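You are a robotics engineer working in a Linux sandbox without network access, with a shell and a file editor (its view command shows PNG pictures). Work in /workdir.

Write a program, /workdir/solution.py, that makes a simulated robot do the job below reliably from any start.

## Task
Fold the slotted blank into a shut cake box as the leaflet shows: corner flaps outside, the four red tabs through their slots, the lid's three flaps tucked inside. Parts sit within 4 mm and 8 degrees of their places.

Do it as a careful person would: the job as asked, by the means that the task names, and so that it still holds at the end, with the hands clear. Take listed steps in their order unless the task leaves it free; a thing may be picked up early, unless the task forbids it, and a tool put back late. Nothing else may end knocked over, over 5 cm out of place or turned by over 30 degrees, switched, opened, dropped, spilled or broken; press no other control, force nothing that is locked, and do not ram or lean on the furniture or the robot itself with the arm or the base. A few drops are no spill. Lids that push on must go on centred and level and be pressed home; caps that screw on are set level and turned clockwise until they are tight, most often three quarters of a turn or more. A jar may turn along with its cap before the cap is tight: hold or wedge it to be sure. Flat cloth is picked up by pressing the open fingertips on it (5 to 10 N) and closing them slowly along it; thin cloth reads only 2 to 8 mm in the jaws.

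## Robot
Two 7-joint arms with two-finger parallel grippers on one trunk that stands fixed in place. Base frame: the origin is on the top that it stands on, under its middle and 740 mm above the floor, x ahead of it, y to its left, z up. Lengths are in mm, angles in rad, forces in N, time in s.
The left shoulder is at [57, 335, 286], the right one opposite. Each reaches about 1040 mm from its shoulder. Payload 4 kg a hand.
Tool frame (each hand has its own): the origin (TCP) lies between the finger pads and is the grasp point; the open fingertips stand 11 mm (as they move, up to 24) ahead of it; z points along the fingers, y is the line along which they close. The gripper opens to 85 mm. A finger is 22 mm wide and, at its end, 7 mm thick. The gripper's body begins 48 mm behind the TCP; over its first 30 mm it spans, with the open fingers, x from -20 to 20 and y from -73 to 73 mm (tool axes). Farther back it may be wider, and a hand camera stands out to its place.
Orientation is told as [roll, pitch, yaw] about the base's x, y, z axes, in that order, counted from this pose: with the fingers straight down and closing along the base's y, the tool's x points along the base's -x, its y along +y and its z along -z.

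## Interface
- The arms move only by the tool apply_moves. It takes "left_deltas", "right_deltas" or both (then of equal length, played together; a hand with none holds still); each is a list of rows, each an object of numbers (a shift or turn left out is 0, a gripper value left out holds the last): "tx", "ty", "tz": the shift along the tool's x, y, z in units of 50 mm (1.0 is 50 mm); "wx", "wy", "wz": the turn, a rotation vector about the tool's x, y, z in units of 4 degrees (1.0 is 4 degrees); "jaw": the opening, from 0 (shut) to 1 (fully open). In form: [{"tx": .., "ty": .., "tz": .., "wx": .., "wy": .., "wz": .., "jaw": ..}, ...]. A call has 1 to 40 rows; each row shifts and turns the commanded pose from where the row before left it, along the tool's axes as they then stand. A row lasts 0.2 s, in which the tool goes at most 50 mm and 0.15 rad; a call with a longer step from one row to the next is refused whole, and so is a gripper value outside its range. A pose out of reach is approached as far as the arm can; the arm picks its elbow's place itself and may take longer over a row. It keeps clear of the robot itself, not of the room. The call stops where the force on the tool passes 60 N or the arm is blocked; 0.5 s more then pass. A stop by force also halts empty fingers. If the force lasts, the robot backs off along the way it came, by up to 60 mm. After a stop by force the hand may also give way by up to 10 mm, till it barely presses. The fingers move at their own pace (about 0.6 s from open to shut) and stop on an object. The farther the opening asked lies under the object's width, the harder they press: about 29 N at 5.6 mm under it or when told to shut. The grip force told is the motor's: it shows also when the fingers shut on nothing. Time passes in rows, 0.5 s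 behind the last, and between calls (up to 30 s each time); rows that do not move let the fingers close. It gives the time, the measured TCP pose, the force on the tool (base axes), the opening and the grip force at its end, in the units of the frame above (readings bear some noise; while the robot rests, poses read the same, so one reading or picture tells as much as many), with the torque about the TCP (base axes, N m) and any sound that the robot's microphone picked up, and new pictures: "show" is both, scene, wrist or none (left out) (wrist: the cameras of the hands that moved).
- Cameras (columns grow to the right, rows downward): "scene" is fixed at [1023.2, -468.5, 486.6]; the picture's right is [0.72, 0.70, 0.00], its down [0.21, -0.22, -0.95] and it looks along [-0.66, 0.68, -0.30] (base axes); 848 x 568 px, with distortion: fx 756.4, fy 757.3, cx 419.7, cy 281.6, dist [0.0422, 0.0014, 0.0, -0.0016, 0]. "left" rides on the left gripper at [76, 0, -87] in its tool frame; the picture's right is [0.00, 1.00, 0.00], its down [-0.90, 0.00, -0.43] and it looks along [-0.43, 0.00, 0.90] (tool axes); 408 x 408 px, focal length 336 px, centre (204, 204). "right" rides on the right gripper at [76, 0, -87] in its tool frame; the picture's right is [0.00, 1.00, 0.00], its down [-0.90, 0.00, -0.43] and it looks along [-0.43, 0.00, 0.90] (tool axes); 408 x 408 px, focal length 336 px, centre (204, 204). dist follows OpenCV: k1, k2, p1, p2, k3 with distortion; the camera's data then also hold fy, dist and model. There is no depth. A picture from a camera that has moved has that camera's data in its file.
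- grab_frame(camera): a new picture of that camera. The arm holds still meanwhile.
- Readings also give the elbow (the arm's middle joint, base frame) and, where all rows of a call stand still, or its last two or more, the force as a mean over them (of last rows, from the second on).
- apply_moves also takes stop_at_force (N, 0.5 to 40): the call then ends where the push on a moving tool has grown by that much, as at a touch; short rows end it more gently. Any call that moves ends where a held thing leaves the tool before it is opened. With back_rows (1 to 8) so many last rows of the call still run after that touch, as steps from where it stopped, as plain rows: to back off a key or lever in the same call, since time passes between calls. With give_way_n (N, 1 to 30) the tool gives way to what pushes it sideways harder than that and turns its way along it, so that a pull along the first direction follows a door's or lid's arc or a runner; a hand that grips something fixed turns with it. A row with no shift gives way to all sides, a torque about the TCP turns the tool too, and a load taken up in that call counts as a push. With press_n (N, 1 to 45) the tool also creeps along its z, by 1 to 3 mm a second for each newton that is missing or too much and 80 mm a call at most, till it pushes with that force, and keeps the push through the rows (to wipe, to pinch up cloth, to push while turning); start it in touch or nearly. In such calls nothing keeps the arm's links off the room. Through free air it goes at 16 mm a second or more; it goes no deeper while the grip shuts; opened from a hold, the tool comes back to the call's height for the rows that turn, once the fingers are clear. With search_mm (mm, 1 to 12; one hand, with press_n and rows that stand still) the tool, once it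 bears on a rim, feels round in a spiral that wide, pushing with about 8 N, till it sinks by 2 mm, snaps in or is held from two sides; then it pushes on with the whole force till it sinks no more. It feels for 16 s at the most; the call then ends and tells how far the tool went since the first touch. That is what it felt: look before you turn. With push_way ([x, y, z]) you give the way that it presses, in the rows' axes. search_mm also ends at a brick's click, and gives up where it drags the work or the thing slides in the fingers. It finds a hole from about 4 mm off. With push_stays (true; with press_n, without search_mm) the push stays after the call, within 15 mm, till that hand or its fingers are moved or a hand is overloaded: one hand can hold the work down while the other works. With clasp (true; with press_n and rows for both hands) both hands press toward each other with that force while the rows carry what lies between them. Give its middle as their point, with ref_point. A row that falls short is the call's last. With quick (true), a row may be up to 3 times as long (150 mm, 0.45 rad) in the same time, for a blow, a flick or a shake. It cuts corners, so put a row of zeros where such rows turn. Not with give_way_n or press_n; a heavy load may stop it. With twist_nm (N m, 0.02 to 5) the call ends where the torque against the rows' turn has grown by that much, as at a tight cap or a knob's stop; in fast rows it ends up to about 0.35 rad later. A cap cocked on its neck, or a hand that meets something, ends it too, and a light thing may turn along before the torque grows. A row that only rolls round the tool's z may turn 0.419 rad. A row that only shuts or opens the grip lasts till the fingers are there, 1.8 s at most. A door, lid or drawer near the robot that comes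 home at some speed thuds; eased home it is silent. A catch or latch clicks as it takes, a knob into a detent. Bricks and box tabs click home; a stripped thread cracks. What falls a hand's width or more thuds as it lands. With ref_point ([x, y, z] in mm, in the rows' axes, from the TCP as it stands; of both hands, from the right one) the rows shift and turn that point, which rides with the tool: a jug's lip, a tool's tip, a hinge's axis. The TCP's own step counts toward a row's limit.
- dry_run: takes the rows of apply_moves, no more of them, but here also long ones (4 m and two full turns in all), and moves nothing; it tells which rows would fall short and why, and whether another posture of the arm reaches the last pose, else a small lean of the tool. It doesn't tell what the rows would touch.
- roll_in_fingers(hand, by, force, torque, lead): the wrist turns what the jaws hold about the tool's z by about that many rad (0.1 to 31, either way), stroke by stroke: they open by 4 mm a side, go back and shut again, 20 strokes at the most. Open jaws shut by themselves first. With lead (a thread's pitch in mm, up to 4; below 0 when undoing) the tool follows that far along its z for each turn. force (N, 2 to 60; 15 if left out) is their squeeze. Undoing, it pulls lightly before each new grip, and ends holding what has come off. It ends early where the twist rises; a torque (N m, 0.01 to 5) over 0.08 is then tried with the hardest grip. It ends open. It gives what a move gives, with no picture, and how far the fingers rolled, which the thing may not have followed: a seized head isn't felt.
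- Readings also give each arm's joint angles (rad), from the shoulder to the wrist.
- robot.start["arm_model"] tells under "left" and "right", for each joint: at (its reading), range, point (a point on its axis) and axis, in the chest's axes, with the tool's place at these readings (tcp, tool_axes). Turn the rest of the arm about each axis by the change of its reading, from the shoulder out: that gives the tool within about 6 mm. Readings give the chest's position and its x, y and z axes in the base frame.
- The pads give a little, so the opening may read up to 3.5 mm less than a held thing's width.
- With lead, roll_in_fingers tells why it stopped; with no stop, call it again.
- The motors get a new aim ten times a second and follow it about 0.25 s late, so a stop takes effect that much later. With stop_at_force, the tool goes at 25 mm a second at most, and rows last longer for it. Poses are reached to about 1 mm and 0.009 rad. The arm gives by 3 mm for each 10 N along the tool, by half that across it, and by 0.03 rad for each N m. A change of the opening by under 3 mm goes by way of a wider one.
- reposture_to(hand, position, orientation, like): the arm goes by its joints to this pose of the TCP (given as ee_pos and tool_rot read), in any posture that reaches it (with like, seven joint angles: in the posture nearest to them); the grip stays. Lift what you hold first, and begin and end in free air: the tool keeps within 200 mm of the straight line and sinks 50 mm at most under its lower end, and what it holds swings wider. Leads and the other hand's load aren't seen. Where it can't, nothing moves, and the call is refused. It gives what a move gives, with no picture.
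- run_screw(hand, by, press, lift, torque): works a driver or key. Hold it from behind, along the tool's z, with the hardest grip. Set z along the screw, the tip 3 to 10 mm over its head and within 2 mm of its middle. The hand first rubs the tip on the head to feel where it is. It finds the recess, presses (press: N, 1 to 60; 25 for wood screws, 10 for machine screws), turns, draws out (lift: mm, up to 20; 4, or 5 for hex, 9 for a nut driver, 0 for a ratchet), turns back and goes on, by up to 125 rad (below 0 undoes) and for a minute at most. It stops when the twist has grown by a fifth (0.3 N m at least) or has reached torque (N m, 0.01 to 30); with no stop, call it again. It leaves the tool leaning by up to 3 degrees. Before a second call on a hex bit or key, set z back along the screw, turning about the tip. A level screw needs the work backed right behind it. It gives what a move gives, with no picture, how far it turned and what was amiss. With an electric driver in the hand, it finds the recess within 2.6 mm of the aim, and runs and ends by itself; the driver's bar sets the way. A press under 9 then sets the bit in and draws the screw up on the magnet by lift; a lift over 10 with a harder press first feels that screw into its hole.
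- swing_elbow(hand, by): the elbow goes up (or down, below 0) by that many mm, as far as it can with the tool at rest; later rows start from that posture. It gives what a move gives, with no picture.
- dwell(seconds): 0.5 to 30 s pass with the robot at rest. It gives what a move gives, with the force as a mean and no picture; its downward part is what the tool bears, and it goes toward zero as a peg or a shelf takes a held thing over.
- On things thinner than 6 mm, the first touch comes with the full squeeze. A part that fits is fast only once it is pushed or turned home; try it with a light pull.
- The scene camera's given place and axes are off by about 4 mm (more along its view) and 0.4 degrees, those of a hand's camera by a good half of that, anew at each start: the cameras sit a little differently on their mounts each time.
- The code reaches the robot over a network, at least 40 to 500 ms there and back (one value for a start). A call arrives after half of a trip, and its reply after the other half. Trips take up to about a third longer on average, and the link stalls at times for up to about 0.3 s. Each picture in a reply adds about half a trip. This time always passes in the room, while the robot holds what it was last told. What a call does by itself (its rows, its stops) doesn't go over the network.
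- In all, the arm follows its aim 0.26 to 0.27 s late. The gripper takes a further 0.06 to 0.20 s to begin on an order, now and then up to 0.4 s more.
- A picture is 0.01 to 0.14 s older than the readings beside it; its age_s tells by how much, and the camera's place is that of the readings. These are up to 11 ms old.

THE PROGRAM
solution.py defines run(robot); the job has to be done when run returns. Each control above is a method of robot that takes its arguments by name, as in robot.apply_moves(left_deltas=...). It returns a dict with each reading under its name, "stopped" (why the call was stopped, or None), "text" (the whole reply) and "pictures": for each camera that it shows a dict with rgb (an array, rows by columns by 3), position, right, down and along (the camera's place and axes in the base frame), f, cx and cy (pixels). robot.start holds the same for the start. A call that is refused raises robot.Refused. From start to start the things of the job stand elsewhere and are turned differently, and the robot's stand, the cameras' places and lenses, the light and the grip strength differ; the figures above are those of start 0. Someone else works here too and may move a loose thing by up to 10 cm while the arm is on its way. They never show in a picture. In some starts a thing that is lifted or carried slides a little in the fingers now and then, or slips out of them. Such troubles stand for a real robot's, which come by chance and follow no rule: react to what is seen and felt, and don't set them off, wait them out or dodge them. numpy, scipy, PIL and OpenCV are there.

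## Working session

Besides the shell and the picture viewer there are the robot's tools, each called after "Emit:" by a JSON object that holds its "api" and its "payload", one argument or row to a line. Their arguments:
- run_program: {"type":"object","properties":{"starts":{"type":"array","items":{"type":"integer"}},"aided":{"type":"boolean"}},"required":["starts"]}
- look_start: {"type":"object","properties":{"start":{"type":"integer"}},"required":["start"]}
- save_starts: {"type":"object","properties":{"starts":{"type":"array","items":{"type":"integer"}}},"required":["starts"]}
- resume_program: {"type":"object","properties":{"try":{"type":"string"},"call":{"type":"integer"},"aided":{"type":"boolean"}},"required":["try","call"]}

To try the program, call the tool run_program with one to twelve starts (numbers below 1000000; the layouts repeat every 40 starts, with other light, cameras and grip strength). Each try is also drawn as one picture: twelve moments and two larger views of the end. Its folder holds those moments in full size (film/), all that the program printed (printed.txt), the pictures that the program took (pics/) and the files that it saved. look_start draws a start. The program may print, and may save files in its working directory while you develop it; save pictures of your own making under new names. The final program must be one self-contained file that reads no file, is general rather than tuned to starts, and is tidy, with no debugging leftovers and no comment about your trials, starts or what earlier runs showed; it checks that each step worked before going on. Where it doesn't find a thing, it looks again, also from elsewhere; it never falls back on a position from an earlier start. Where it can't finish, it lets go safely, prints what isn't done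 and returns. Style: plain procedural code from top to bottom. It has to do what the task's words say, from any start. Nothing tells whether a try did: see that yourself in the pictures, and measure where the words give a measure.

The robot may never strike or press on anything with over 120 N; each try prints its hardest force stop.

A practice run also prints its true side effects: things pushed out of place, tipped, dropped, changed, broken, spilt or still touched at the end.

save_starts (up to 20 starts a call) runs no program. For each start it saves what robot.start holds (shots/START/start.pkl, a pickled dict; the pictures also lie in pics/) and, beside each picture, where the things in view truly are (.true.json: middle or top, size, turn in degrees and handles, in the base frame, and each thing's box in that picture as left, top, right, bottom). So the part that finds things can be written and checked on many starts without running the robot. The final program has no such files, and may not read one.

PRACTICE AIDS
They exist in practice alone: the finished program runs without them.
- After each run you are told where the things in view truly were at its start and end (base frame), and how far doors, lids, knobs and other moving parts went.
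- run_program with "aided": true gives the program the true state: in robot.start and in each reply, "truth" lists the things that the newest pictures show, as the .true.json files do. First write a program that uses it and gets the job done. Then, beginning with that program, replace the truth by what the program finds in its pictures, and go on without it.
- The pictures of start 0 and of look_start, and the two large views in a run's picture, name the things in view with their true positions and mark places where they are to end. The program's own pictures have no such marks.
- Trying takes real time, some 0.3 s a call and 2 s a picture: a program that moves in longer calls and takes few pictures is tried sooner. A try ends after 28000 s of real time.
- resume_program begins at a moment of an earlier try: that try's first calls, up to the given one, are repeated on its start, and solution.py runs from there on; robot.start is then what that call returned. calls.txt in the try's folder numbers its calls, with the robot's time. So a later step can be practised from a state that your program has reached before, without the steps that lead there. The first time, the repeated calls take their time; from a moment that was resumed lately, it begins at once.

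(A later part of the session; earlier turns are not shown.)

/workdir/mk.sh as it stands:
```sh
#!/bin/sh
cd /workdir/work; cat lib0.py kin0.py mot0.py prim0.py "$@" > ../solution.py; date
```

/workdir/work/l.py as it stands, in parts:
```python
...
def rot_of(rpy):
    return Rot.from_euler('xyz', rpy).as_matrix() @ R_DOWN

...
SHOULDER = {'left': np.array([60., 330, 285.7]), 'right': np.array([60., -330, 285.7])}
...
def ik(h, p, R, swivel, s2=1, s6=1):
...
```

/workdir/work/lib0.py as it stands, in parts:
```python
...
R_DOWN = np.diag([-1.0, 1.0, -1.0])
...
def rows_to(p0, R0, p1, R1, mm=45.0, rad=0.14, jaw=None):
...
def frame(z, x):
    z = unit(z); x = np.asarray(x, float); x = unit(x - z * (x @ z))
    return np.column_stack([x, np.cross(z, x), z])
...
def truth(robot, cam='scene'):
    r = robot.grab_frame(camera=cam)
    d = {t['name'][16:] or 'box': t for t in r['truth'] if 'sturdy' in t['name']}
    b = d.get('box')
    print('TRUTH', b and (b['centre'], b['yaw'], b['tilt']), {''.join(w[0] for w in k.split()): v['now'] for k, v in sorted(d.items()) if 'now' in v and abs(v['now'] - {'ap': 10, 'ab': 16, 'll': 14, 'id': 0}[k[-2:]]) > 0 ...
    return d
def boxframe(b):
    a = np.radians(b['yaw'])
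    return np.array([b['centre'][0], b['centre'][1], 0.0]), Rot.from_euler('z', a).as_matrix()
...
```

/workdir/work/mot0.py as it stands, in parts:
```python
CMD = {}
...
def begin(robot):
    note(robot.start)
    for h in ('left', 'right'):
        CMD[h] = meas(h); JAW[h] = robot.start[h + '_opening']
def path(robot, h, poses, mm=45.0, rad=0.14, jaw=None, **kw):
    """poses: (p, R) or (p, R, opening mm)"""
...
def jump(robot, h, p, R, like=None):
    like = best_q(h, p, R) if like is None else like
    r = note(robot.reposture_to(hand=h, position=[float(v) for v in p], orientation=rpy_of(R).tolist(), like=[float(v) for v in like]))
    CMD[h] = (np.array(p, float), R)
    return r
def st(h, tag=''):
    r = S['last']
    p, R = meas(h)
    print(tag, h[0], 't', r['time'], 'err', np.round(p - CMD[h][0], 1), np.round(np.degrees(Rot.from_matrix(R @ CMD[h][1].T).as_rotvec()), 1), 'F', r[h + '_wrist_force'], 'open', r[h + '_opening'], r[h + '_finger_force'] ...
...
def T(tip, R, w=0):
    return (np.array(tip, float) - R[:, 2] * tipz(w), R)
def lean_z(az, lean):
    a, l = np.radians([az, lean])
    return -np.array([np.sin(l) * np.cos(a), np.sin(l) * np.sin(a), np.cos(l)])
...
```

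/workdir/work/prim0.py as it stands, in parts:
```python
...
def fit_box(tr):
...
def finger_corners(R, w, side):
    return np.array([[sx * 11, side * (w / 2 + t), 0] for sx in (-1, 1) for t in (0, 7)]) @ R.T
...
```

View /workdir/work/v.png

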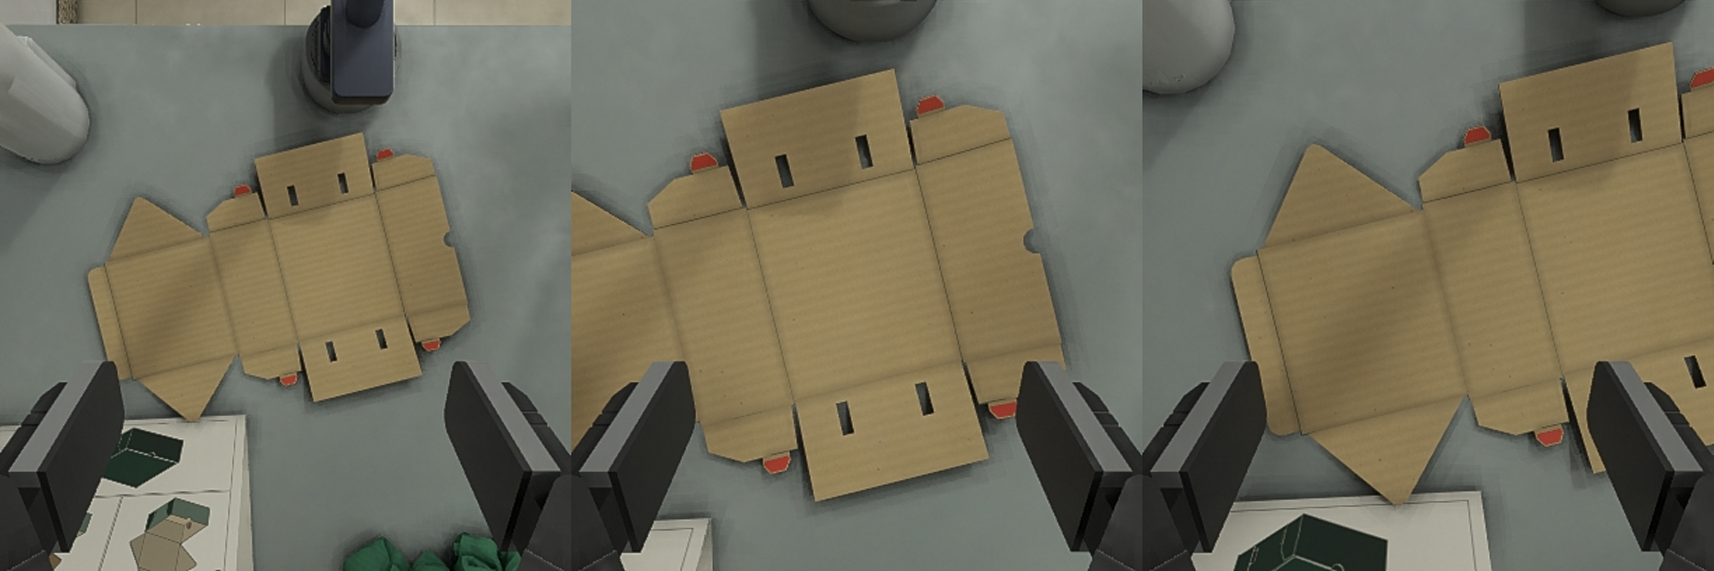

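```bash
cd /workdir; cat > work/e6.py <<'EOF'
def run(robot):
    begin(robot)
    c, B = fit_box(robot.start['truth'])
    W = lambda *v: c + B @ np.array(v, float)
    D = lambda *v: B @ np.array(v, float)
    Rh = frame([0, 0, -1], [-1, 0, 0])
    w = 70
    path(robot, 'left', [(np.array([430, 450, 300.]), CMD['left'][1])])
    path(robot, 'right', [T(W(0, 20, 120), Rh, w), T(W(0, 20, 10), Rh, w)], jaw=w); st('right')
    path(robot, 'right', [T(W(0, 20, 0.5), Rh, w)], mm=5); st('right', 'press')
    p, R = CMD['right']
    Rz = lambda a: Rot.from_euler('z', a, degrees=True).as_matrix()
    path(robot, 'right', [(p + [20, 100, 0], R)], mm=15); st('right', 'drag'); truth(robot)
    path(robot, 'right', [(p + [20, 100, 0], Rz(-60) @ R)], rad=0.08); st('right', 'turn'); truth(robot)
    path(robot, 'right', [(p + [20, 100, 0], R)], rad=0.08); st('right', 'turn back'); truth(robot)
    path(robot, 'right', [(p, R)], mm=15); st('right', 'drag back'); truth(robot)
    path(robot, 'right', [(p + [-50, 0, 0], R)], mm=5); st('right', 'near mast'); truth(robot)
    path(robot, 'right', [(p + [-50, 0, 100], R)], mm=25); truth(robot)
    # hand to hand distance
    Rr = frame([0, 0, -1], [0, -1, 0]); Rl = frame([0, 0, -1], [0, 1, 0])
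    path(robot, 'right', [(np.array([330, -40, 200.]), Rr)], jaw=0); st('right')
    jump(robot, 'left', np.array([330, 250, 200.]), Rl); path(robot, 'left', [CMD['left']], jaw=0); st('left')
    for y in (160, 130, 110, 100, 90, 80, 70, 60):
        path(robot, 'left', [(np.array([330, y, 200.]), Rl)], mm=10); st('left', y); st('right')
    robot.grab_frame(camera='scene')
EOF
./mk.sh e6.py
```

```text
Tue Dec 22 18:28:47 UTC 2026
```

Emit:
{"api": "run_program", "payload": {
  "starts": [19],
  "aided": true
}}

```text
start 19: the program ran to its end; ended at 61 s after 27 calls; force stops 0; side effects: none; picture: runs/014_start19/film.png
truly, at the start (base frame, mm): sturdy cake box middle [220.0, -12.0, 1.0], turned -166.0 degrees; cake box leaflet middle [487.0, -317.0, 133.0], turned -87.0 degrees; green staff t-shirt middle [607.0, 143.0, 44.0], its own corners (two of the hem, then the upper outer ends) [[513.0, 135.0, 4.0], [617.0, 162.0, 2.0], [526.0, 14.0, 12.0], [538.0, 202.0, 1.0]], the middle of its top edge [717.0, 111.0, 5.0], 12% lying open; sturdy cake box left dust flap middle [350.0, -174.0, 6.0], turned to 14.0 degrees (shut 90.0, open 0.0); sturdy cake box front left tab middle [304.0, 90.0, 12.0], turned to 16.0 degrees (shut 84.0, open 0.0); sturdy cake box back left tab middle [342.0, -64.0, 8.0], turned to 16.0 degrees (shut 84.0, open 0.0); sturdy cake box tuck flap middle [282.0, -262.0, 4.0], turned to 16.0 degrees (shut 90.0, open 0.0); sturdy cake box back left corner flap middle [325.0, -82.0, 3.0], turned to 10.0 degrees (shut 90.0, open 0.0); sturdy cake box front left corner flap middle [280.0, 98.0, 10.0], turned to 10.0 degrees (shut 90.0, open 0.0); sturdy cake box lid middle [265.0, -194.0, 1.0], turned to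 -0.0 degrees (shut 90.0, open 0.0); sturdy cake box left wall middle [319.0, 13.0, 9.0], turned to 14.0 degrees (shut 90.0, open 0.0); sturdy cake box back wall middle [243.0, -103.0, 1.0], turned to -0.0 degrees (shut 90.0, open 0.0); sturdy cake box right dust flap middle [181.0, -215.0, 6.0], turned to 14.0 degrees (shut 90.0, open 0.0); sturdy cake box front wall middle [198.0, 79.0, 8.0], turned to 12.0 degrees (shut 90.0, open 0.0); sturdy cake box back right corner flap middle [160.0, -123.0, 3.0], turned to 10.0 degrees (shut 90.0, open 0.0)
truly, at the end (base frame, mm): sturdy cake box middle [178.0, -13.0, 1.0], turned -168.0 degrees; sturdy cake box back left tab middle [298.0, -70.0, 8.0], turned to 16.0 degrees (shut 84.0, open 0.0); sturdy cake box front left tab middle [265.0, 86.0, 11.0], turned to 16.0 degrees (shut 84.0, open 0.0); sturdy cake box left wall middle [278.0, 8.0, 9.0], turned to 14.0 degrees (shut 90.0, open 0.0); sturdy cake box back left corner flap middle [280.0, -87.0, 3.0], turned to 10.0 degrees (shut 90.0, open 0.0); sturdy cake box front left corner flap middle [242.0, 95.0, 8.0], turned to 10.0 degrees (shut 90.0, open 0.0); sturdy cake box left dust flap middle [301.0, -179.0, 6.0], turned to 15.6 degrees (shut 90.0, open 0.0); sturdy cake box back wall middle [197.0, -105.0, 1.0], turned to -0.0 degrees (shut 90.0, open 0.0); sturdy cake box front wall middle [159.0, 79.0, 5.0], turned to 8.0 degrees (shut 90.0, open 0.0); sturdy cake box lid middle [216.0, -197.0, 1.0], turned to -0.0 degrees (shut 90.0, open 0.0); sturdy cake box back right corner flap middle [114.0, -121.0, 3.0], turned to 10.0 degrees (shut 90.0, open 0.0); sturdy cake box tuck flap middle [230.0, -265.0, 4.0], turned to 16.0 degrees (shut 90.0, open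 0.0); sturdy cake box back right tab middle [91.0, -113.0, 8.0], turned to 16.0 degrees (shut 84.0, open 0.0); sturdy cake box right wall middle [78.0, -33.0, 9.0], turned to 13.8 degrees (shut 90.0, open 0.0); sturdy cake box front right corner flap middle [76.0, 61.0, 8.0], turned to 10.0 degrees (shut 90.0, open 0.0); sturdy cake box right dust flap middle [131.0, -215.0, 6.0], turned to 14.0 degrees (shut 90.0, open 0.0)
truly, parts that move: sturdy cake box left dust flap turns from 90 (shut) to 0 (open) degrees: 14 at the start, 14 to 16.2 on the way, 15.6 at the end; sturdy cake box front left tab turns from 84 (shut) to 0 (open) degrees: 16 at the start, 16 to 16 on the way, 16 at the end; sturdy cake box back left tab turns from 84 (shut) to 0 (open) degrees: 16 at the start, 16 to 16 on the way, 16 at the end; sturdy cake box tuck flap turns from 90 (shut) to 0 (open) degrees: 16 at the start, 16 to 16 on the way, 16 at the end; sturdy cake box back left corner flap turns from 90 (shut) to 0 (open) degrees: 10 at the start, 10 to 10 on the way, 10 at the end; sturdy cake box front left corner flap turns from 90 (shut) to 0 (open) degrees: 10 at the start, 10 to 10 on the way, 10 at the end; sturdy cake box lid turns from 90 (shut) to 0 (open) degrees: -0 at the start, -0 to -0 on the way, -0 at the end; sturdy cake box left wall turns from 90 (shut) to 0 (open) degrees: 14 at the start, 14 to 14 on the way, 14 at the end
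-2.3 -0.2  0.9] [-0.1  0.1  0.1] F [0.4, -0.6, -0.4] open 70.4 0.1 []
press r t 6.7 err [-0.8  0.4  1.3] [0. 0. 0.] F [-0.8, 0.0, 2.6] open 70.4 0.3 []
drag r t 9.1 err [-0.1  0.3  1.1] [-0.2  0.   0. ] F [-0.9, -2.3, 6.0] open 71.3 1.8 []
TRUTH ([231.0, 38.0, 1.0], -169.0, 0) {'fw': 6.3, 'ldf': 16.2}
turn r t 13.6 err [0.4 0.9 1.1] [0.2 0.1 0.3] F [1.4, -0.4, 3.6] open 70.5 1.0 []
TRUTH ([229.0, 40.0, 1.0], -171.0, 0) {'fw': 9.9, 'ldf': 15.8}
turn back r t 18.0 err [0.9 1.3 1.3] [ 0.2 -0.  -0.3] F [0.9, 1.6, 4.4] open 70.8 1.9 []
TRUTH ([230.0, 38.0, 1.0], -169.0, 0) {'fw': 2.3, 'ldf': 16.1}
drag back r t 21.1 err [-0.6 -0.3  1. ] [ 0.2 -0.  -0.1] F [0.8, 0.7, 4.1] open 70.3 0.8 []
TRUTH ([219.0, -13.0, 1.0], -168.0, 0) {'fw': 7.9, 'ldf': 15.6}
near mast r t 24.7 err [-0.4 -0.5  1.1] [-0.  -0.1 -0.2] F [2.7, 0.8, 4.1] open 70.3 0.9 []
TRUTH ([178.0, -13.0, 1.0], -168.0, 0) {'fw': 8.0}
TRUTH ([178.0, -13.0, 1.0], -168.0, 0) {'fw': 8.0, 'ldf': 15.6}
 r t 31.1 err [ 0.1 -0.4 -0.2] [ 0.2  0.1 -0.1] F [-0.4, -0.3, -0.7] open 0.2 23.3 []
 l t 48.3 err [ 0.4 -0.1  0.2] [ 0.   0.1 -0.2] F [0.2, -0.1, -0.2] open 0.0 24.6 []
160 l t 51.0 err [-0.3  0.   0.3] [ 0.   0.1 -0.3] F [0.7, 0.7, -0.1] open 0.0 24.5 []
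 r t 51.0 err [ 0.1 -0.4 -0.1] [ 0.1 -0.1 -0.3] F [-0.1, 0.5, -0.7] open 0.2 22.8 []
130 l t 52.6 err [0.1 0.2 0.3] [ 0.1  0.1 -0.3] F [0.0, 0.2, 0.3] open 0.0 25.4 []
 r t 52.6 err [ 0.2 -0.4 -0.1] [ 0.1 -0.1 -0.3] F [0.5, 0.6, 0.1] open 0.2 23.3 []
110 l t 54.1 err [-0.1 -0.2 -0.5] [ 0.1  0.1 -0.2] F [-0.7, 0.0, -0.5] open 0.0 24.6 []
 r t 54.1 err [ 0.2 -0.4 -0.1] [ 0.1 -0.1 -0.3] F [-0.1, -1.0, -0.5] open 0.2 23.0 []
100 l t 55.3 err [-0.1 -0.2  0.1] [ 0.   0.1 -0.3] F [-0.8, -0.2, 0.0] open 0.0 24.9 []
 r t 55.3 err [ 0.1 -0.3 -0.1] [ 0.1 -0.1 -0.3] F [1.0, -0.7, -0.4] open 0.2 23.0 []
90 l t 56.4 err [ 0.1 -0.1  0.3] [ 0.   0.1 -0.2] F [-0.2, 0.3, -0.1] open 0.0 24.4 []
 r t 56.4 err [ 0.2 -0.4 -0.1] [ 0.1 -0.1 -0.3] F [-0.2, 0.1, 0.0] open 0.2 23.2 []
80 l t 57.6 err [-0.8 -0.3  0.2] [ 0.   0.1 -0.3] F [0.1, 0.1, 0.3] open 0.0 24.8 []
 r t 57.6 err [ 0.2 -0.3 -0.1] [ 0.1 -0.1 -0.3] F [0.2, 0.7, -0.3] open 0.2 22.8 []
70 l t 58.8 err [-0.3  0.3 -0.2] [ 0.   0.1 -0.2] F [0.6, 0.2, -0.1] open 0.0 25.0 []
 r t 58.8 err [ 0.1 -0.3 -0.1] [ 0.1 -0.1 -0.3] F [-0.8, -0.3, 0.4] open 0.2 22.7 []
60 l t 60.0 err [-0.3  2.4 -0.3] [-0.4  0.1 -0.2] F [0.4, 5.8, 0.2] open 0.0 24.9 []
 r t 60.0 err [ 0.5 -1.9 -0.6] [ 0.6 -0.1 -0.3] F [0.2, -5.4, -0.2] open 0.2 23.1 []
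```

```bash
cd /workdir; ls runs/014_start19/pics; python3 -c "
import cv2,numpy as np,glob
f=sorted(glob.glob('runs/014_start19/pics/*_scene.png'))
a=cv2.imread(f[-2]);b=cv2.imread(f[-1])
cv2.imwrite('work/v.png',np.hstack([a,b]))
"
cat > work/e7.py <<'EOF'
def run(robot):
    begin(robot)
    c, B = fit_box(robot.start['truth'])
    Rh = frame([0, 0, -1], [-1, 0, 0])
    path(robot, 'left', [(np.array([430, 450, 300.]), CMD['left'][1])])
    def drag(R, w, depth, d, mm, at=(0, 0)):
        b = truth(robot)['box']; c, B = boxframe(b)
        W = lambda *v: c + B @ np.array(v, float)
        low = min(np.r_[finger_corners(R, w, 1)[:, 2], finger_corners(R, w, -1)[:, 2]])
        path(robot, 'right', [T(W(*at, 40), R, w), T(W(*at, 8 - low), R, w)], jaw=w)
        path(robot, 'right', [T(W(*at, 2 - low - depth), R, w)], mm=5); st('right', 'press')
        p = CMD['right'][0]
        path(robot, 'right', [(p + d, R)], mm=mm); st('right', f'drag {w} {depth} {d} {mm}')
        path(robot, 'right', [(p + d + [0, 0, 30], R)])
    drag(Rh, 0, 3, [0, 50, 0], 4)
    drag(Rh, 0, 3, [0, -50, 0], 15)
    drag(Rh, 0, 7, [0, 50, 0], 4)
    drag(Rh, 0, 1, [0, -50, 0], 4)
    drag(Rh, 0, 3, [0, 50, 0], 1.5)
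    Rt = frame(lean_z(90, 20), [-1, 0, 0])
    drag(Rt, 40, 3, [0, -50, 0], 4)
    Rt = frame(lean_z(0, 20), [-1, 0, 0])
    drag(Rt, 0, 3, [-50, 0, 0], 4)
    drag(Rt, 0, 3, [-50, 0, 0], 4, at=(-30, 0))
    truth(robot)
EOF
./mk.sh e7.py
```

```text
000_left.json
000_left.png
000_right.json
000_right.png
000_scene.json
000_scene.png
006_scene.json
006_scene.png
008_scene.json
008_scene.png
010_scene.json
010_scene.png
012_scene.json
012_scene.png
014_scene.json
014_scene.png
016_scene.json
016_scene.png
031_scene.json
031_scene.png
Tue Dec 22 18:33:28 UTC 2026
```

View /workdir/work/v.png

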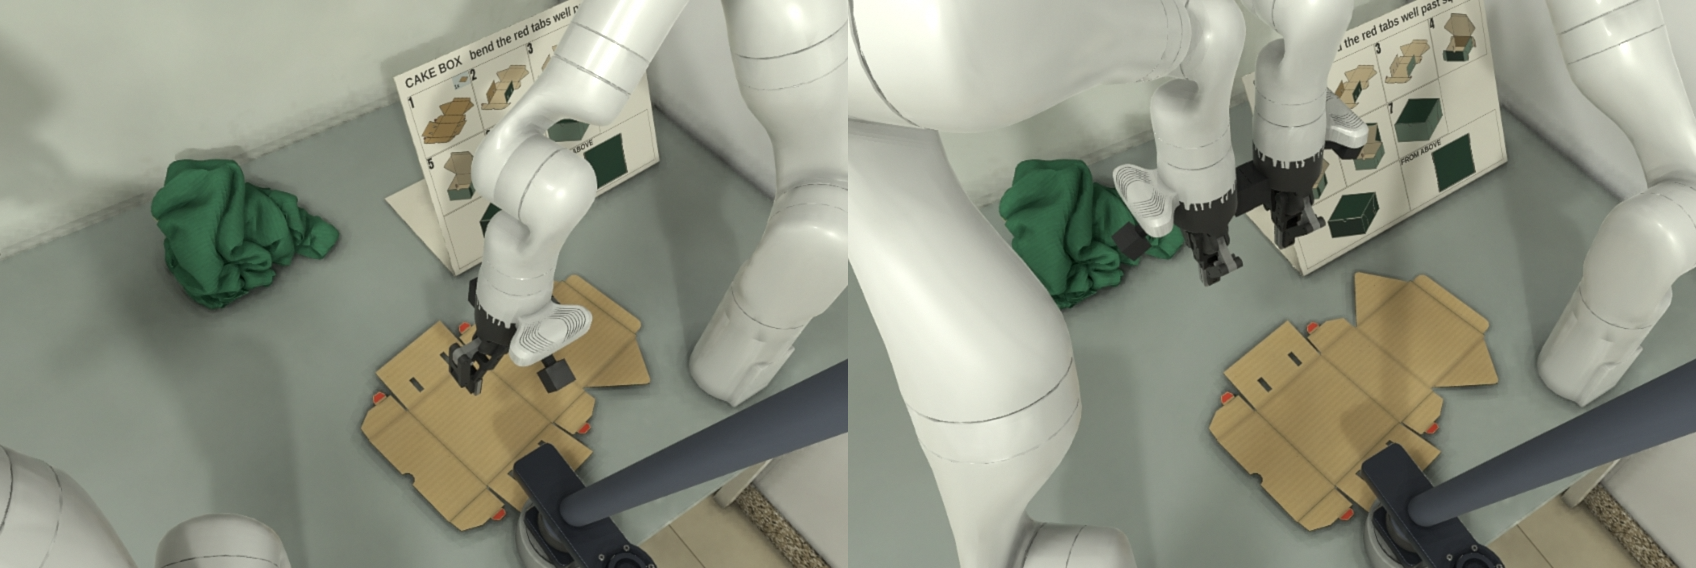

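Emit:
{"api": "run_program", "payload": {
  "starts": [19],
  "aided": true
}}

```text
start 19: the program ran to its end; ended at 76 s after 42 calls; force stops 0; side effects: none; picture: runs/015_start19/film.png
truly, at the start (base frame, mm): sturdy cake box middle [220.0, -12.0, 1.0], turned -166.0 degrees; cake box leaflet middle [487.0, -317.0, 133.0], turned -87.0 degrees; green staff t-shirt middle [607.0, 143.0, 44.0], its own corners (two of the hem, then the upper outer ends) [[513.0, 135.0, 4.0], [617.0, 162.0, 2.0], [526.0, 14.0, 12.0], [538.0, 202.0, 1.0]], the middle of its top edge [717.0, 111.0, 5.0], 12% lying open; sturdy cake box left dust flap middle [350.0, -174.0, 6.0], turned to 14.0 degrees (shut 90.0, open 0.0); sturdy cake box front left tab middle [304.0, 90.0, 12.0], turned to 16.0 degrees (shut 84.0, open 0.0); sturdy cake box back left tab middle [342.0, -64.0, 8.0], turned to 16.0 degrees (shut 84.0, open 0.0); sturdy cake box tuck flap middle [282.0, -262.0, 4.0], turned to 16.0 degrees (shut 90.0, open 0.0); sturdy cake box back left corner flap middle [325.0, -82.0, 3.0], turned to 10.0 degrees (shut 90.0, open 0.0); sturdy cake box front left corner flap middle [280.0, 98.0, 10.0], turned to 10.0 degrees (shut 90.0, open 0.0); sturdy cake box lid middle [265.0, -194.0, 1.0], turned to -0.0 degrees (shut 90.0, open 0.0); sturdy cake box left wall middle [319.0, 13.0, 9.0], turned to 14.0 degrees (shut 90.0, open 0.0); sturdy cake box back wall middle [243.0, -103.0, 1.0], turned to -0.0 degrees (shut 90.0, open 0.0); sturdy cake box right dust flap middle [181.0, -215.0, 6.0], turned to 14.0 degrees (shut 90.0, open 0.0); sturdy cake box front wall middle [198.0, 79.0, 8.0], turned to 12.0 degrees (shut 90.0, open 0.0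); sturdy cake box back right corner flap middle [160.0, -123.0, 3.0], turned to 10.0 degrees (shut 90.0, open 0.0)
truly, at the end (base frame, mm): sturdy cake box middle [141.0, 21.0, 1.0], turned -165.0 degrees; sturdy cake box left wall middle [240.0, 47.0, 9.0], turned to 14.0 degrees (shut 90.0, open 0.0); sturdy cake box front wall middle [118.0, 111.0, 8.0], turned to 12.0 degrees (shut 90.0, open 0.0); sturdy cake box back wall middle [165.0, -70.0, 1.0], turned to 0.0 degrees (shut 90.0, open 0.0); sturdy cake box front left corner flap middle [200.0, 132.0, 10.0], turned to 10.0 degrees (shut 90.0, open 0.0); sturdy cake box front left tab middle [224.0, 124.0, 12.0], turned to 16.0 degrees (shut 84.0, open 0.0); sturdy cake box right wall middle [43.0, -5.0, 9.0], turned to 14.0 degrees (shut 90.0, open 0.0); sturdy cake box front right corner flap middle [36.0, 89.0, 10.0], turned to 10.0 degrees (shut 90.0, open 0.0); sturdy cake box back right corner flap middle [83.0, -91.0, 3.0], turned to 10.0 degrees (shut 90.0, open 0.0); sturdy cake box front right tab middle [20.0, 70.0, 12.0], turned to 16.0 degrees (shut 84.0, open 0.0); sturdy cake box back right tab middle [60.0, -84.0, 8.0], turned to 16.0 degrees (shut 84.0, open 0.0); sturdy cake box lid middle [189.0, -161.0, 1.0], turned to -0.0 degrees (shut 90.0, open 0.0); sturdy cake box left dust flap middle [273.0, -139.0, 6.0], turned to 15.7 degrees (shut 90.0, open 0.0); sturdy cake box right dust flap middle [105.0, -183.0, 6.0], turned to 14.0 degrees (shut 90.0, open 0.0); sturdy cake box tuck flap middle [207.0, -228.0, 4.0], turned to 16.0 degrees (shut 90.0, open 0.0); green staff t-shirt middle [607.0, 143.0, 44.0], its own corners (two of the hem, then the upper outer ends) [[513.0, 135.0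, 4.0], [617.0, 162.0, 2.0], [526.0, 14.0, 12.0], [538.0, 202.0, 1.0]], the middle of its top edge [717.0, 111.0, 5.0], 12% lying open
truly, parts that move: sturdy cake box left dust flap turns from 90 (shut) to 0 (open) degrees: 14 at the start, 14 to 16.1 on the way, 15.7 at the end; sturdy cake box front left tab turns from 84 (shut) to 0 (open) degrees: 16 at the start, 16 to 16 on the way, 16 at the end; sturdy cake box back left tab turns from 84 (shut) to 0 (open) degrees: 16 at the start, 16 to 16 on the way, 16 at the end; sturdy cake box tuck flap turns from 90 (shut) to 0 (open) degrees: 16 at the start, 16 to 16 on the way, 16 at the end; sturdy cake box back left corner flap turns from 90 (shut) to 0 (open) degrees: 10 at the start, 10 to 10 on the way, 10 at the end; sturdy cake box front left corner flap turns from 90 (shut) to 0 (open) degrees: 10 at the start, 10 to 10 on the way, 10 at the end; sturdy cake box lid turns from 90 (shut) to 0 (open) degrees: -0 at the start, -0 to -0 on the way, -0 at the end; sturdy cake box left wall turns from 90 (shut) to 0 (open) degrees: 14 at the start, 14 to 14 on the way, 14 at the end
TRUTH ([220.0, -12.0, 1.0], -166.0, 0) {}
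press r t 8.7 err [0.2 0.2 2.1] [ 0.1 -0.1  0. ] F [0.5, -0.6, 5.8] open 0.1 20.6 []
drag 0 3 [0, 50, 0] 4 r t 12.3 err [ 0.1 -1.8  2.1] [-0.1 -0.1 -0.1] F [0.9, -4.5, 9.3] open 0.1 21.0 []
TRUTH ([221.0, 27.0, 1.0], -166.0, 0) {}
press r t 17.1 err [ 0.2 -1.4  2.2] [0. 0. 0.] F [1.2, -1.5, 5.3] open 0.1 20.6 []
drag 0 3 [0, -50, 0] 15 r t 18.9 err [0.1 1.7 2.3] [0.4 0.  0. ] F [0.1, 2.5, 6.8] open 0.1 21.3 []
TRUTH ([220.0, -6.0, 1.0], -166.0, 0) {}
press r t 23.6 err [ 0.4 -1.5  6. ] [-0.1 -0.2 -0. ] F [-0.3, -4.0, 14.7] open 0.1 21.4 []
drag 0 7 [0, 50, 0] 4 r t 27.1 err [ 1.5 -2.6  5.9] [-0.3 -0.2 -0.1] F [0.7, -5.2, 14.8] open 0.1 21.2 []
TRUTH ([221.0, 41.0, 1.0], -166.0, 0) {'ldf': 15.9}
press r t 32.7 err [ 0.  -2.4  0.4] [ 0.   0.  -0.1] F [1.1, 0.5, 2.5] open 0.1 21.0 []
drag 0 1 [0, -50, 0] 4 r t 36.2 err [ 0.1 -0.7  0.3] [0. 0. 0.] F [-1.1, 1.7, 3.8] open 0.1 20.9 []
TRUTH ([222.0, 15.0, 1.0], -166.0, 0) {'ldf': 15.8}
press r t 40.8 err [-0.1 -0.6  2.2] [ 0.   0.  -0.1] F [0.2, -0.6, 5.8] open 0.1 20.5 []
drag 0 3 [0, 50, 0] 1.5 r t 48.5 err [ 0.  -0.6  2.3] [-0.1 -0.1 -0.1] F [0.1, -3.1, 7.8] open 0.1 21.3 []
TRUTH ([223.0, 61.0, 1.0], -167.0, 0) {'ldf': 15.8}
press r t 53.5 err [-0.4  0.5  1.5] [ 0.   0.1 -0.1] F [0.0, -0.5, 2.4] open 40.1 0.1 []
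drag 40 3 [0, -50, 0] 4 r t 57.1 err [-0.8  1.   1.5] [ 0.1  0.1 -0.1] F [0.1, 1.1, 4.4] open 40.1 0.7 []
TRUTH ([222.0, 21.0, 1.0], -166.0, 0) {'ldf': 15.8}
press r t 62.2 err [-0.7  0.6  2.2] [-0.1 -0.  -0.1] F [0.0, -0.4, 5.2] open 0.0 21.2 []
drag 0 3 [-50, 0, 0] 4 r t 65.8 err [0.7 0.1 2.1] [-0.1 -0.1  0. ] F [3.1, 0.7, 7.2] open 0.0 20.5 []
TRUTH ([183.0, 21.0, 1.0], -166.0, 0) {'ldf': 15.7}
press r t 70.4 err [0.5 0.7 2.1] [-0.1 -0.1 -0.1] F [1.7, -0.9, 5.2] open 0.0 21.0 []
drag 0 3 [-50, 0, 0] 4 r t 73.9 err [0.6 0.2 2.1] [-0.  -0.1 -0.1] F [1.9, 0.1, 6.0] open 0.0 21.2 []
TRUTH ([141.0, 21.0, 1.0], -165.0, 0) {'ldf': 15.7}
```

```bash
cd /workdir
cat > work/e8.py <<'EOF'
def run(robot):
    begin(robot)
    rng = np.random.default_rng(1)
    log = []
    path(robot, 'left', [(np.array([330, 620, 300.]), CMD['left'][1])])
    h = 'right'
    def Rof(lx, ly, roll):
        return Rot.from_rotvec(np.radians([-ly, lx, 0])).as_matrix() @ Rot.from_euler('z', roll, degrees=True).as_matrix() @ R_DOWN
    r = robot.dry_run(right_deltas=rows_to(*CMD[h], np.array([100, -300, 200.]), CMD[h][1], 500, 3))
    print({k: v for k, v in r.items() if k not in ('truth', 'text')}); print(r['text'][:700])
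    r = robot.dry_run(right_deltas=rows_to(*CMD[h], np.array([300, 0, 200.]), CMD[h][1], 500, 3))
    print({k: v for k, v in r.items() if k not in ('truth', 'text')}); print(r['text'][:700])
    n = 0
    while n < 45:
        l = rng.uniform(-40, 40, 2); roll = rng.uniform(-100, 100) + 110
        tip = np.array([rng.uniform(170, 330), rng.uniform(-120, 200), 170])
        R = Rof(*l, roll); p = T(tip, R)[0]
        q, e, w = ik(h, p, R, np.array(0.0))
        if np.hypot(*l) > 45 or np.linalg.norm(w - SHOULDER[h]) < 275 or abs(q[5]) > 1.9 or w[0] < 150: continue
        n += 1
        r = path(robot, h, [(p, R)], jaw=0)
        log.append(dict(p=p.tolist(), R=R.tolist(), q=r[h + '_joint angles'], e=r[h + '_elbow'], t=r['time'], pm=r[h + '_ee_pos'], rm=r[h + '_tool_rot']))
    json.dump(log, open('post.json', 'w'))
EOF
./mk.sh e8.py
```

```text
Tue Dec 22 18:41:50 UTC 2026
```

Emit:
{"api": "run_program", "payload": {
  "starts": [13],
  "aided": true
}}

```text
start 13: the program ran to its end; ended at 119 s after 48 calls; force stops 0; side effects: none; picture: runs/016_start13/film.png
truly, at the start (base frame, mm): sturdy cake box middle [133.0, -26.0, 1.0], turned 79.0 degrees; sturdy cake box front right corner flap middle [240.0, 38.0, 10.0], turned to 10.0 degrees (shut 90.0, open 0.0); sturdy cake box front right tab middle [230.0, 61.0, 12.0], turned to 16.0 degrees (shut 84.0, open 0.0); sturdy cake box front wall middle [224.0, -45.0, 8.0], turned to 12.0 degrees (shut 90.0, open 0.0); sturdy cake box right wall middle [153.0, 74.0, 9.0], turned to 14.0 degrees (shut 90.0, open 0.0); sturdy cake box front left corner flap middle [206.0, -128.0, 10.0], turned to 10.0 degrees (shut 90.0, open 0.0); sturdy cake box front left tab middle [189.0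, -145.0, 12.0], turned to 16.0 degrees (shut 84.0, open 0.0)
truly, at the end (base frame, mm): sturdy cake box middle [133.0, -26.0, 1.0], turned 79.0 degrees; sturdy cake box front right tab middle [230.0, 61.0, 12.0], turned to 16.0 degrees (shut 84.0, open 0.0); sturdy cake box front right corner flap middle [240.0, 38.0, 10.0], turned to 10.0 degrees (shut 90.0, open 0.0); sturdy cake box right wall middle [153.0, 74.0, 9.0], turned to 14.0 degrees (shut 90.0, open 0.0); sturdy cake box front wall middle [224.0, -45.0, 8.0], turned to 12.0 degrees (shut 90.0, open 0.0); sturdy cake box back right tab middle [75.0, 93.0, 8.0], turned to 16.0 degrees (shut 84.0, open 0.0); sturdy cake box back right corner flap middle [58.0, 75.0, 3.0], turned to 10.0 degrees (shut 90.0, open 0.0); sturdy cake box front left corner flap middle [206.0, -128.0, 10.0], turned to 10.0 degrees (shut 90.0, open 0.0); sturdy cake box front left tab middle [189.0, -145.0, 12.0], turned to 16.0 degrees (shut 84.0, open 0.0); sturdy cake box left wall middle [112.0, -127.0, 9.0], turned to 14.0 degrees (shut 90.0, open 0.0); sturdy cake box right dust flap middle [-35.0, 96.0, 6.0], turned to 14.0 degrees (shut 90.0, open 0.0); sturdy cake box lid middle [-52.0, 11.0, 1.0], turned to -0.0 degrees (shut 90.0, open 0.0)
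truly, parts that move: sturdy cake box front right corner flap turns from 90 (shut) to 0 (open) degrees: 10 at the start, 10 to 10 on the way, 10 at the end; sturdy cake box front right tab turns from 84 (shut) to 0 (open) degrees: 16 at the start, 16 to 16 on the way, 16 at the end; sturdy cake box front wall turns from 90 (shut) to 0 (open) degrees: 12 at the start, 12 to 12 on the way, 12 at the end; sturdy cake box right wall turns from 90 (shut) to 0 (open) degrees: 14 at the start, 14 to 14 on the way, 14 at the end; sturdy cake box front left corner flap turns from 90 (shut) to 0 (open) degrees: 10 at the start, 10 to 10 on the way, 10 at the end; sturdy cake box front left tab turns from 84 (shut) to 0 (open) degrees: 16 at the start, 16 to 16 on the way, 16 at the end; sturdy cake box left wall turns from 90 (shut) to 0 (open) degrees: 14 at the start, 14 to 14 on the way, 14 at the end; sturdy cake box back right tab turns from 84 (shut) to 0 (open) degrees: 16 at the start, 16 to 16 on the way, 16 at the end
]
left_elbow: [48.2, 509.5, 667.7]
right_ee_pos: [328.7, 142.4, 192.1]
right_tool_rot: [0.293, -0.292, 1.714]
right_wrist_force: [0.7, 0.4, -0.8]
right_torque: [-0.02, -0.04, 0.03]
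right_opening: 0.4
right_finger_force: 21.3
right_joint angles: [0.482, 1.66, -2.403, 1.335, 1.58, 2.047, 3.06]
right_elbow: [439.2, -151.8, 251.9]
right hand out of reach, approached as far as the arm can: row 5 (row 5: joint 6, 7 at its end (1 is at the shoulder); short by 40.0 mm and 0.14 rad)
right joints allow a turn about the tool's z of: [6.109, 0.0]
chest position: [0.0, 0.0, 285.7]
chest axes: [[1.0, 0.0, 0.0], [0.0, 1.0, 0.0], [0.0, 0.0, 1.0]]
stops so far: 1
SHORT time: 19.1
left_ee_pos: [359.5, 487.1, 298.8]
left_tool_rot: [0.01, -0.004, 0.0]
left_wrist_force: [-0.5, -0.4, 0.1]
left_torque: [-0.01, -0.01, 0.02]
left_opening: 85.4
left_finger_force: 0.0
left_joint angles: [-1.56, 0.463, -1.539, 1.768, 0.483, 1.377, 3.067]
left_elbow: [48.2, 509.5, 667.7]
right_ee_pos: [279.8, 82.8, 191.5]
right_tool_rot: [-0.23, -0.358, 2.196]
right_wrist_force: [0.4, -0.2, 0.2]
right_torque: [0.0, -0.02, -0.02]
right_opening: 0.4
right_finger_force: 21.8
right_joint angles: [0.314, 1.592, -2.262, 1.972, 1.585, 1.881, 3.063]
right_elbow: [465.8, -215.5, 280.9]
right hand out of reach, approached as far as the arm can: row 10 (row 10: joint 7 at its end (1 is at the shoulder); short by 11.0 mm and 0.105 rad)
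right joints allow a turn about the tool's z of: [6.109, 0.0]
chest position: [0.0, 0.0, 285.7]
chest axes: [[1.0, 0.0, 0.0], [0.0, 1.0, 0.0], [0.0, 0.0, 1.0]]
stops so far: 1
SHORT time: 20.1
left_ee_pos: [359.5, 487.1, 298.8]
left_tool_rot: [0.01, -0.004, 0.0]
left_wrist_force: [-0.4, 0.3, 0.2]
left_torque: [-0.02, 0.03, 0.0]
left_opening: 85.4
left_finger_force: 0.1
left_joint angles: [-1.56, 0.463, -1.539, 1.768, 0.483, 1.377, 3.067]
left_elbow: [48.2, 509.5, 667.7]
right_ee_pos: [277.1, 83.4, 191.3]
right_tool_rot: [-0.227, -0.349, 2.203]
right_wrist_force: [1.2, -0.7, 0.1]
right_torque: [-0.01, -0.02, -0.02]
right_opening: 0.4
right_finger_force: 21.9
right_joint angles: [0.41, 1.672, -2.389, 1.97, 1.642, 2.049, 3.061]
right_elbow: [450.4, -179.9, 249.5]
right hand out of reach, approached as far as the arm can: row 1 (row 1: joint 6, 7 at its end (1 is at the shoulder); short by 15.0 mm and 0.122 rad)
right joints allow a turn about the tool's z of: [6.109, 0.0]
chest position: [0.0, 0.0, 285.7]
chest axes: [[1.0, 0.0, 0.0], [0.0, 1.0, 0.0], [0.0, 0.0, 1.0]]
stops so far: 1
```

```bash
cd /workdir; head -c 1500 runs/016_start13/printed.txt; cd work; cat > an8.py <<'EOF'
import json,sys
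from l import *
np.set_printoptions(precision=2,suppress=True,linewidth=200)
log=json.load(open(sys.argv[1]))
for L in log:
    h=L.get('h','right')
    p=np.array(L['pm']);R=rot_of(L['rm'])
    sws=np.radians(np.arange(-120,120,.5))
    q,e,w=ik(h,p,R,sws)
    i=np.argmin(np.linalg.norm(e-L['e'],axis=1))
    q0=ik(h,p,R,np.array(0.))[0]
    print('%5.1f'%L['t'],'sw %6.1f'%np.degrees(sws[i]),np.array(L['q']),'model0',q0[3:], 'err %.1f'%np.linalg.norm(p-L['p']))
EOF
python3 an8.py ../runs/016_start13/post.json | head -30; python3 - <<'EOF'
import pickle,numpy as np
np.set_printoptions(precision=2,suppress=True,linewidth=200)
for s in range(0,40,3):
    d=pickle.load(open(f'../shots/{s}/start.pkl','rb'))
    print(s,[ (np.round(d[h+'_ee_pos']).astype(int).tolist(),np.round(d[h+'_joint angles'],1).tolist()) for h in ('left','right')])
EOF
```

```text
STOP stopped in row 11 (left hand): the arm was blocked (upper arm on something outside); the commanded pose is now the measured one
{'stopped': None, 'right hand would fall short': "row 1 (row 1: the arm would meet the robot's body; short by 118.0 mm and 0.0 rad; no clear posture reaches the last pose from here)", 'pictures': {}}
right hand would fall short: row 1 (row 1: the arm would meet the robot's body; short by 118.0 mm and 0.0 rad; no clear posture reaches the last pose from here)
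{'stopped': None, 'every row is in reach': '', 'pictures': {}}
every row is in reach
SHORT time: 14.3
left_ee_pos: [359.3, 487.3, 298.8]
left_tool_rot: [0.01, -0.004, 0.0]
left_wrist_force: [0.3, 0.7, -0.3]
left_torque: [-0.01, -0.02, 0.01]
left_opening: 85.4
left_finger_force: 0.1
left_joint angles: [-1.56, 0.463, -1.539, 1.768, 0.483, 1.377, 3.067]
left_elbow: [48.2, 509.5, 667.7]
right_ee_pos: [328.7, 142.4, 192.1]
right_tool_rot: [0.293, -0.292, 1.714]
right_wrist_force: [0.7, 0.4, -0.8]
right_torque: [-0.02, -0.04, 0.03]
right_opening: 0.4
right_finger_force: 21.3
right_joint angles: [0.482, 1.66, -2.403, 1.335, 1.58, 2.047, 3.06]
right_elbow: [439.2, -151.8, 251.9]
right hand out of reach, approached as far as the arm can: row 5 (row 5: joint 6, 7 at its end (1 is at the shoulder); short by 40.0 mm and 0.14 rad)
right joints allow a turn about the tool's z of: [6.109, 0.0]
chest position: [0.0, 0.0, 285.7]
chest axes: [[1.0, 0.0, 0.0], [0.0, 1.0, 0.0], [0.0, 0.0, 1.0]]
stops so far: 1
  6.6 sw   42.5 [ 0.67  0.95 -0.91  1.26  0.72  1.89  2.24] model0 [1.28 0.27 1.66 2.68] err 2.6
  9.4 sw   49.5 [ 0.37  0.81 -1.31  1.86  0.78  1.65  2.78] model0 [ 1.89  0.29  1.25 -2.84] err 0.6
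 11.0 sw   67.5 [ 0.06  1.04 -1.48  1.57  0.68  1.54  2.9 ] model0 [ 1.6  -0.21  1.32 -2.48] err 0.7
 14.3 sw  119.5 [ 0.48  1.66 -2.4   1.33  1.58  2.05  3.06] model0 [ 1.35 -0.44  1.2  -2.03] err 38.8
 16.1 sw  100.5 [ 0.71  1.37 -1.85  1.11  1.18  1.86  2.32] model0 [ 1.14 -0.26  1.42 -3.1 ] err 1.5
 19.1 sw  119.5 [ 0.31  1.59 -2.26  1.97  1.58  1.88  3.06] model0 [ 1.99 -0.52  0.56 -1.49] err 24.1
 20.1 sw  119.5 [ 0.41  1.67 -2.39  1.97  1.64  2.05  3.06] model0 [ 1.99 -0.5   0.57 -1.51] err 102.1
 23.1 sw   64.0 [ 0.28  1.05 -1.37  1.47  0.74  1.82  2.3 ] model0 [1.5  0.05 1.5  3.07] err 0.7
 26.5 sw   71.5 [ 0.23  1.08 -1.62  2.24  1.94  1.19  2.88] model0 [ 2.27 -3.11  0.22  1.27] err 0.5
 31.9 sw  -21.0 [ 1.76  0.51  0.77  1.87  2.56 -0.44  1.73] model0 [ 1.85  0.38  0.4  -2.28] err 0.8
 33.5 sw   -8.0 [ 1.3   0.44  0.38  1.82  2.4  -0.88  2.37] model0 [ 1.81 -0.54  0.79 -0.94] err 0.7
 36.1 sw   -3.5 [ 1.18  0.13  0.59  2.36  2.3  -0.84  1.59] model0 [ 2.34 -0.79  0.78 -1.63] err 1.2
 38.3 sw   -3.5 [ 1.35  0.24  0.3   2.21  2.16 -0.28  2.21] model0 [ 2.21 -0.76  0.21 -1.15] err 0.3
 40.5 sw  -11.5 [ 1.21  0.61  0.35  1.44  2.68 -1.22  2.48] model0 [ 1.43 -0.25  1.16 -0.83] err 1.2
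 44.5 sw  -32.5 [ 1.89  0.51  1.27  1.98  2.76 -0.89  0.39] model0 [1.96 0.3  0.85 2.8 ] err 0.2
 47.5 sw  -26.5 [ 1.99  0.45  1.19  2.33  1.32 -0.46  1.75] model0 [2.3  2.86 0.12 0.27] err 1.0
 51.3 sw  -36.0 [ 1.64  0.82  0.89  1.38  2.77 -1.65  1.97] model0 [ 1.36  0.07  1.57 -1.63] err 0.5
 53.3 sw  -30.0 [ 1.75  0.71  0.83  1.45  2.9  -1.14  2.6 ] model0 [ 1.43  0.31  1.15 -0.99] err 0.9
 54.9 sw  -25.0 [ 1.26  0.71  0.67  1.41  2.62 -1.55  2.85] model0 [ 1.39 -0.19  1.44 -0.59] err 0.4
 56.5 sw  -17.0 [ 1.07  0.39  0.79  2.04  2.44 -1.25  2.95] model0 [ 2.02 -0.5   1.08 -0.46] err 0.5
 59.8 sw  -42.5 [ 1.04  0.84  1.07  1.64  2.37 -1.82  1.43] model0 [ 1.62 -0.38  1.47 -2.23] err 0.9
 61.6 sw  -34.0 [ 1.62  0.65  1.05  1.85  1.96 -1.29  1.47] model0 [ 1.83 -0.74  0.83 -2.03] err 0.6
 64.2 sw  -50.0 [ 1.72  1.04  1.06  1.16  2.84 -1.75  1.58] model0 [ 1.13  0.32  1.75 -2.11] err 1.1
 66.4 sw  -23.0 [ 1.4   0.48  0.91  1.92  2.39 -1.28  2.27] model0 [ 1.9  -0.45  1.05 -1.22] err 0.5
 68.0 sw  -19.0 [ 1.1   0.36  0.98  2.32  1.86 -1.03  2.68] model0 [ 2.3  -1.16  0.7  -0.61] err 0.9
 70.7 sw  -45.0 [ 1.29  0.72  1.33  1.85  2.41 -1.56  1.19] model0 [ 1.82 -0.25  1.2  -2.59] err 0.1
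 73.0 sw  -73.0 [ 1.76  1.26  1.41  1.02  2.63 -1.85  0.45] model0 [1.   0.43 1.81 2.88] err 1.8
 75.3 sw  -43.0 [ 1.34  0.76  1.18  1.72  2.58 -1.62  1.45] model0 [ 1.69 -0.11  1.39 -2.3 ] err 0.6
 77.3 sw  -25.0 [ 2.55  0.32  1.76  2.3   2.6  -0.79  1.4 ] model0 [ 2.27 -0.02  0.65 -2.42] err 0.7
 79.5 sw  -28.5 [ 1.58  0.65  0.86  1.54  2.43 -1.18  2.39] model0 [ 1.52 -0.18  0.99 -1.18] err 1.5
0 [([428, 619, 294], [-0.5, 0.4, 0.2, 1.4, -0.1, 1.3, -2.4]), ([369, 73, 343], [0.9, 0.5, 0.0, 1.1, -0.0, 1.5, 2.2])]
3 [([364, 258, 244], [-1.9, -0.8, -1.2, 2.0, -0.8, 1.5, -2.3]), ([460, -572, 292], [-0.2, 0.4, 0.5, 1.4, -0.2, 1.4, -2.4])]
6 [([364, 258, 244], [-1.9, -0.8, -1.3, 2.0, -0.7, 1.5, -2.4]), ([393, -527, 341], [-0.2, 0.2, 0.5, 1.6, -0.1, 1.4, -2.5])]
9 [([374, 336, 260], [1.9, -0.6, 1.4, 2.0, 0.6, 1.3, 2.4]), ([448, -489, 260], [0.2, 0.4, 0.8, 1.7, -0.3, 1.2, -2.5])]
12 [([430, 164, 296], [-0.2, 0.4, -0.8, 1.6, 0.3, 1.3, 2.4]), ([474, -266, 342], [-0.6, 0.5, -1.3, 1.4, 0.5, 1.6, 2.5])]
15 [([448, 491, 261], [0.1, 0.3, 0.7, 1.7, -0.2, 1.2, -2.5]), ([372, 57, 268], [0.9, 0.5, 0.0, 1.4, 0.0, 1.3, 2.2])]
18 [([543, -25, 320], [0.6, 0.8, -0.2, 0.7, 0.1, 1.7, 2.5]), ([394, -441, 301], [0.8, 0.4, 1.5, 1.8, -0.4, 1.4, -2.3])]
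21 [([364, 258, 244], [-1.8, -0.6, -1.4, 2.0, -0.6, 1.3, -2.6]), ([439, -611, 275], [-0.5, 0.4, 0.3, 1.4, -0.1, 1.3, -2.4])]
24 [([414, 628, 289], [-0.5, 0.4, 0.3, 1.4, -0.1, 1.3, -2.3]), ([374, 43, 307], [0.9, 0.4, -0.0, 1.3, 0.0, 1.4, 2.3])]
27 [([372, -58, 250], [1.0, 0.5, 0.1, 1.4, -0.1, 1.3, 2.3]), ([426, -460, 343], [0.4, 0.2, 0.9, 1.6, -0.2, 1.4, -2.6])]
30 [([374, 335, 244], [-2.1, -0.7, -1.3, 2.0, -0.7, 1.4, -2.2]), ([379, -554, 308], [-0.3, 0.2, 0.4, 1.6, -0.1, 1.3, -2.4])]
33 [([455, 67, 264], [0.3, 0.5, -0.4, 1.4, 0.2, 1.3, 2.4]), ([444, -314, 296], [-2.2, -0.8, -1.3, 1.6, -0.8, 1.7, -2.3])]
36 [([374, 336, 244], [1.9, -0.5, 1.5, 2.0, 0.6, 1.2, 2.5]), ([444, -554, 279], [-0.1, 0.4, 0.6, 1.5, -0.2, 1.3, -2.4])]
39 [([424, 462, 341], [-0.0, 0.2, 0.4, 1.6, -0.1, 1.4, -2.7]), ([376, 1, 244], [0.8, 0.4, -0.1, 1.5, 0.0, 1.2, 2.3])]
```

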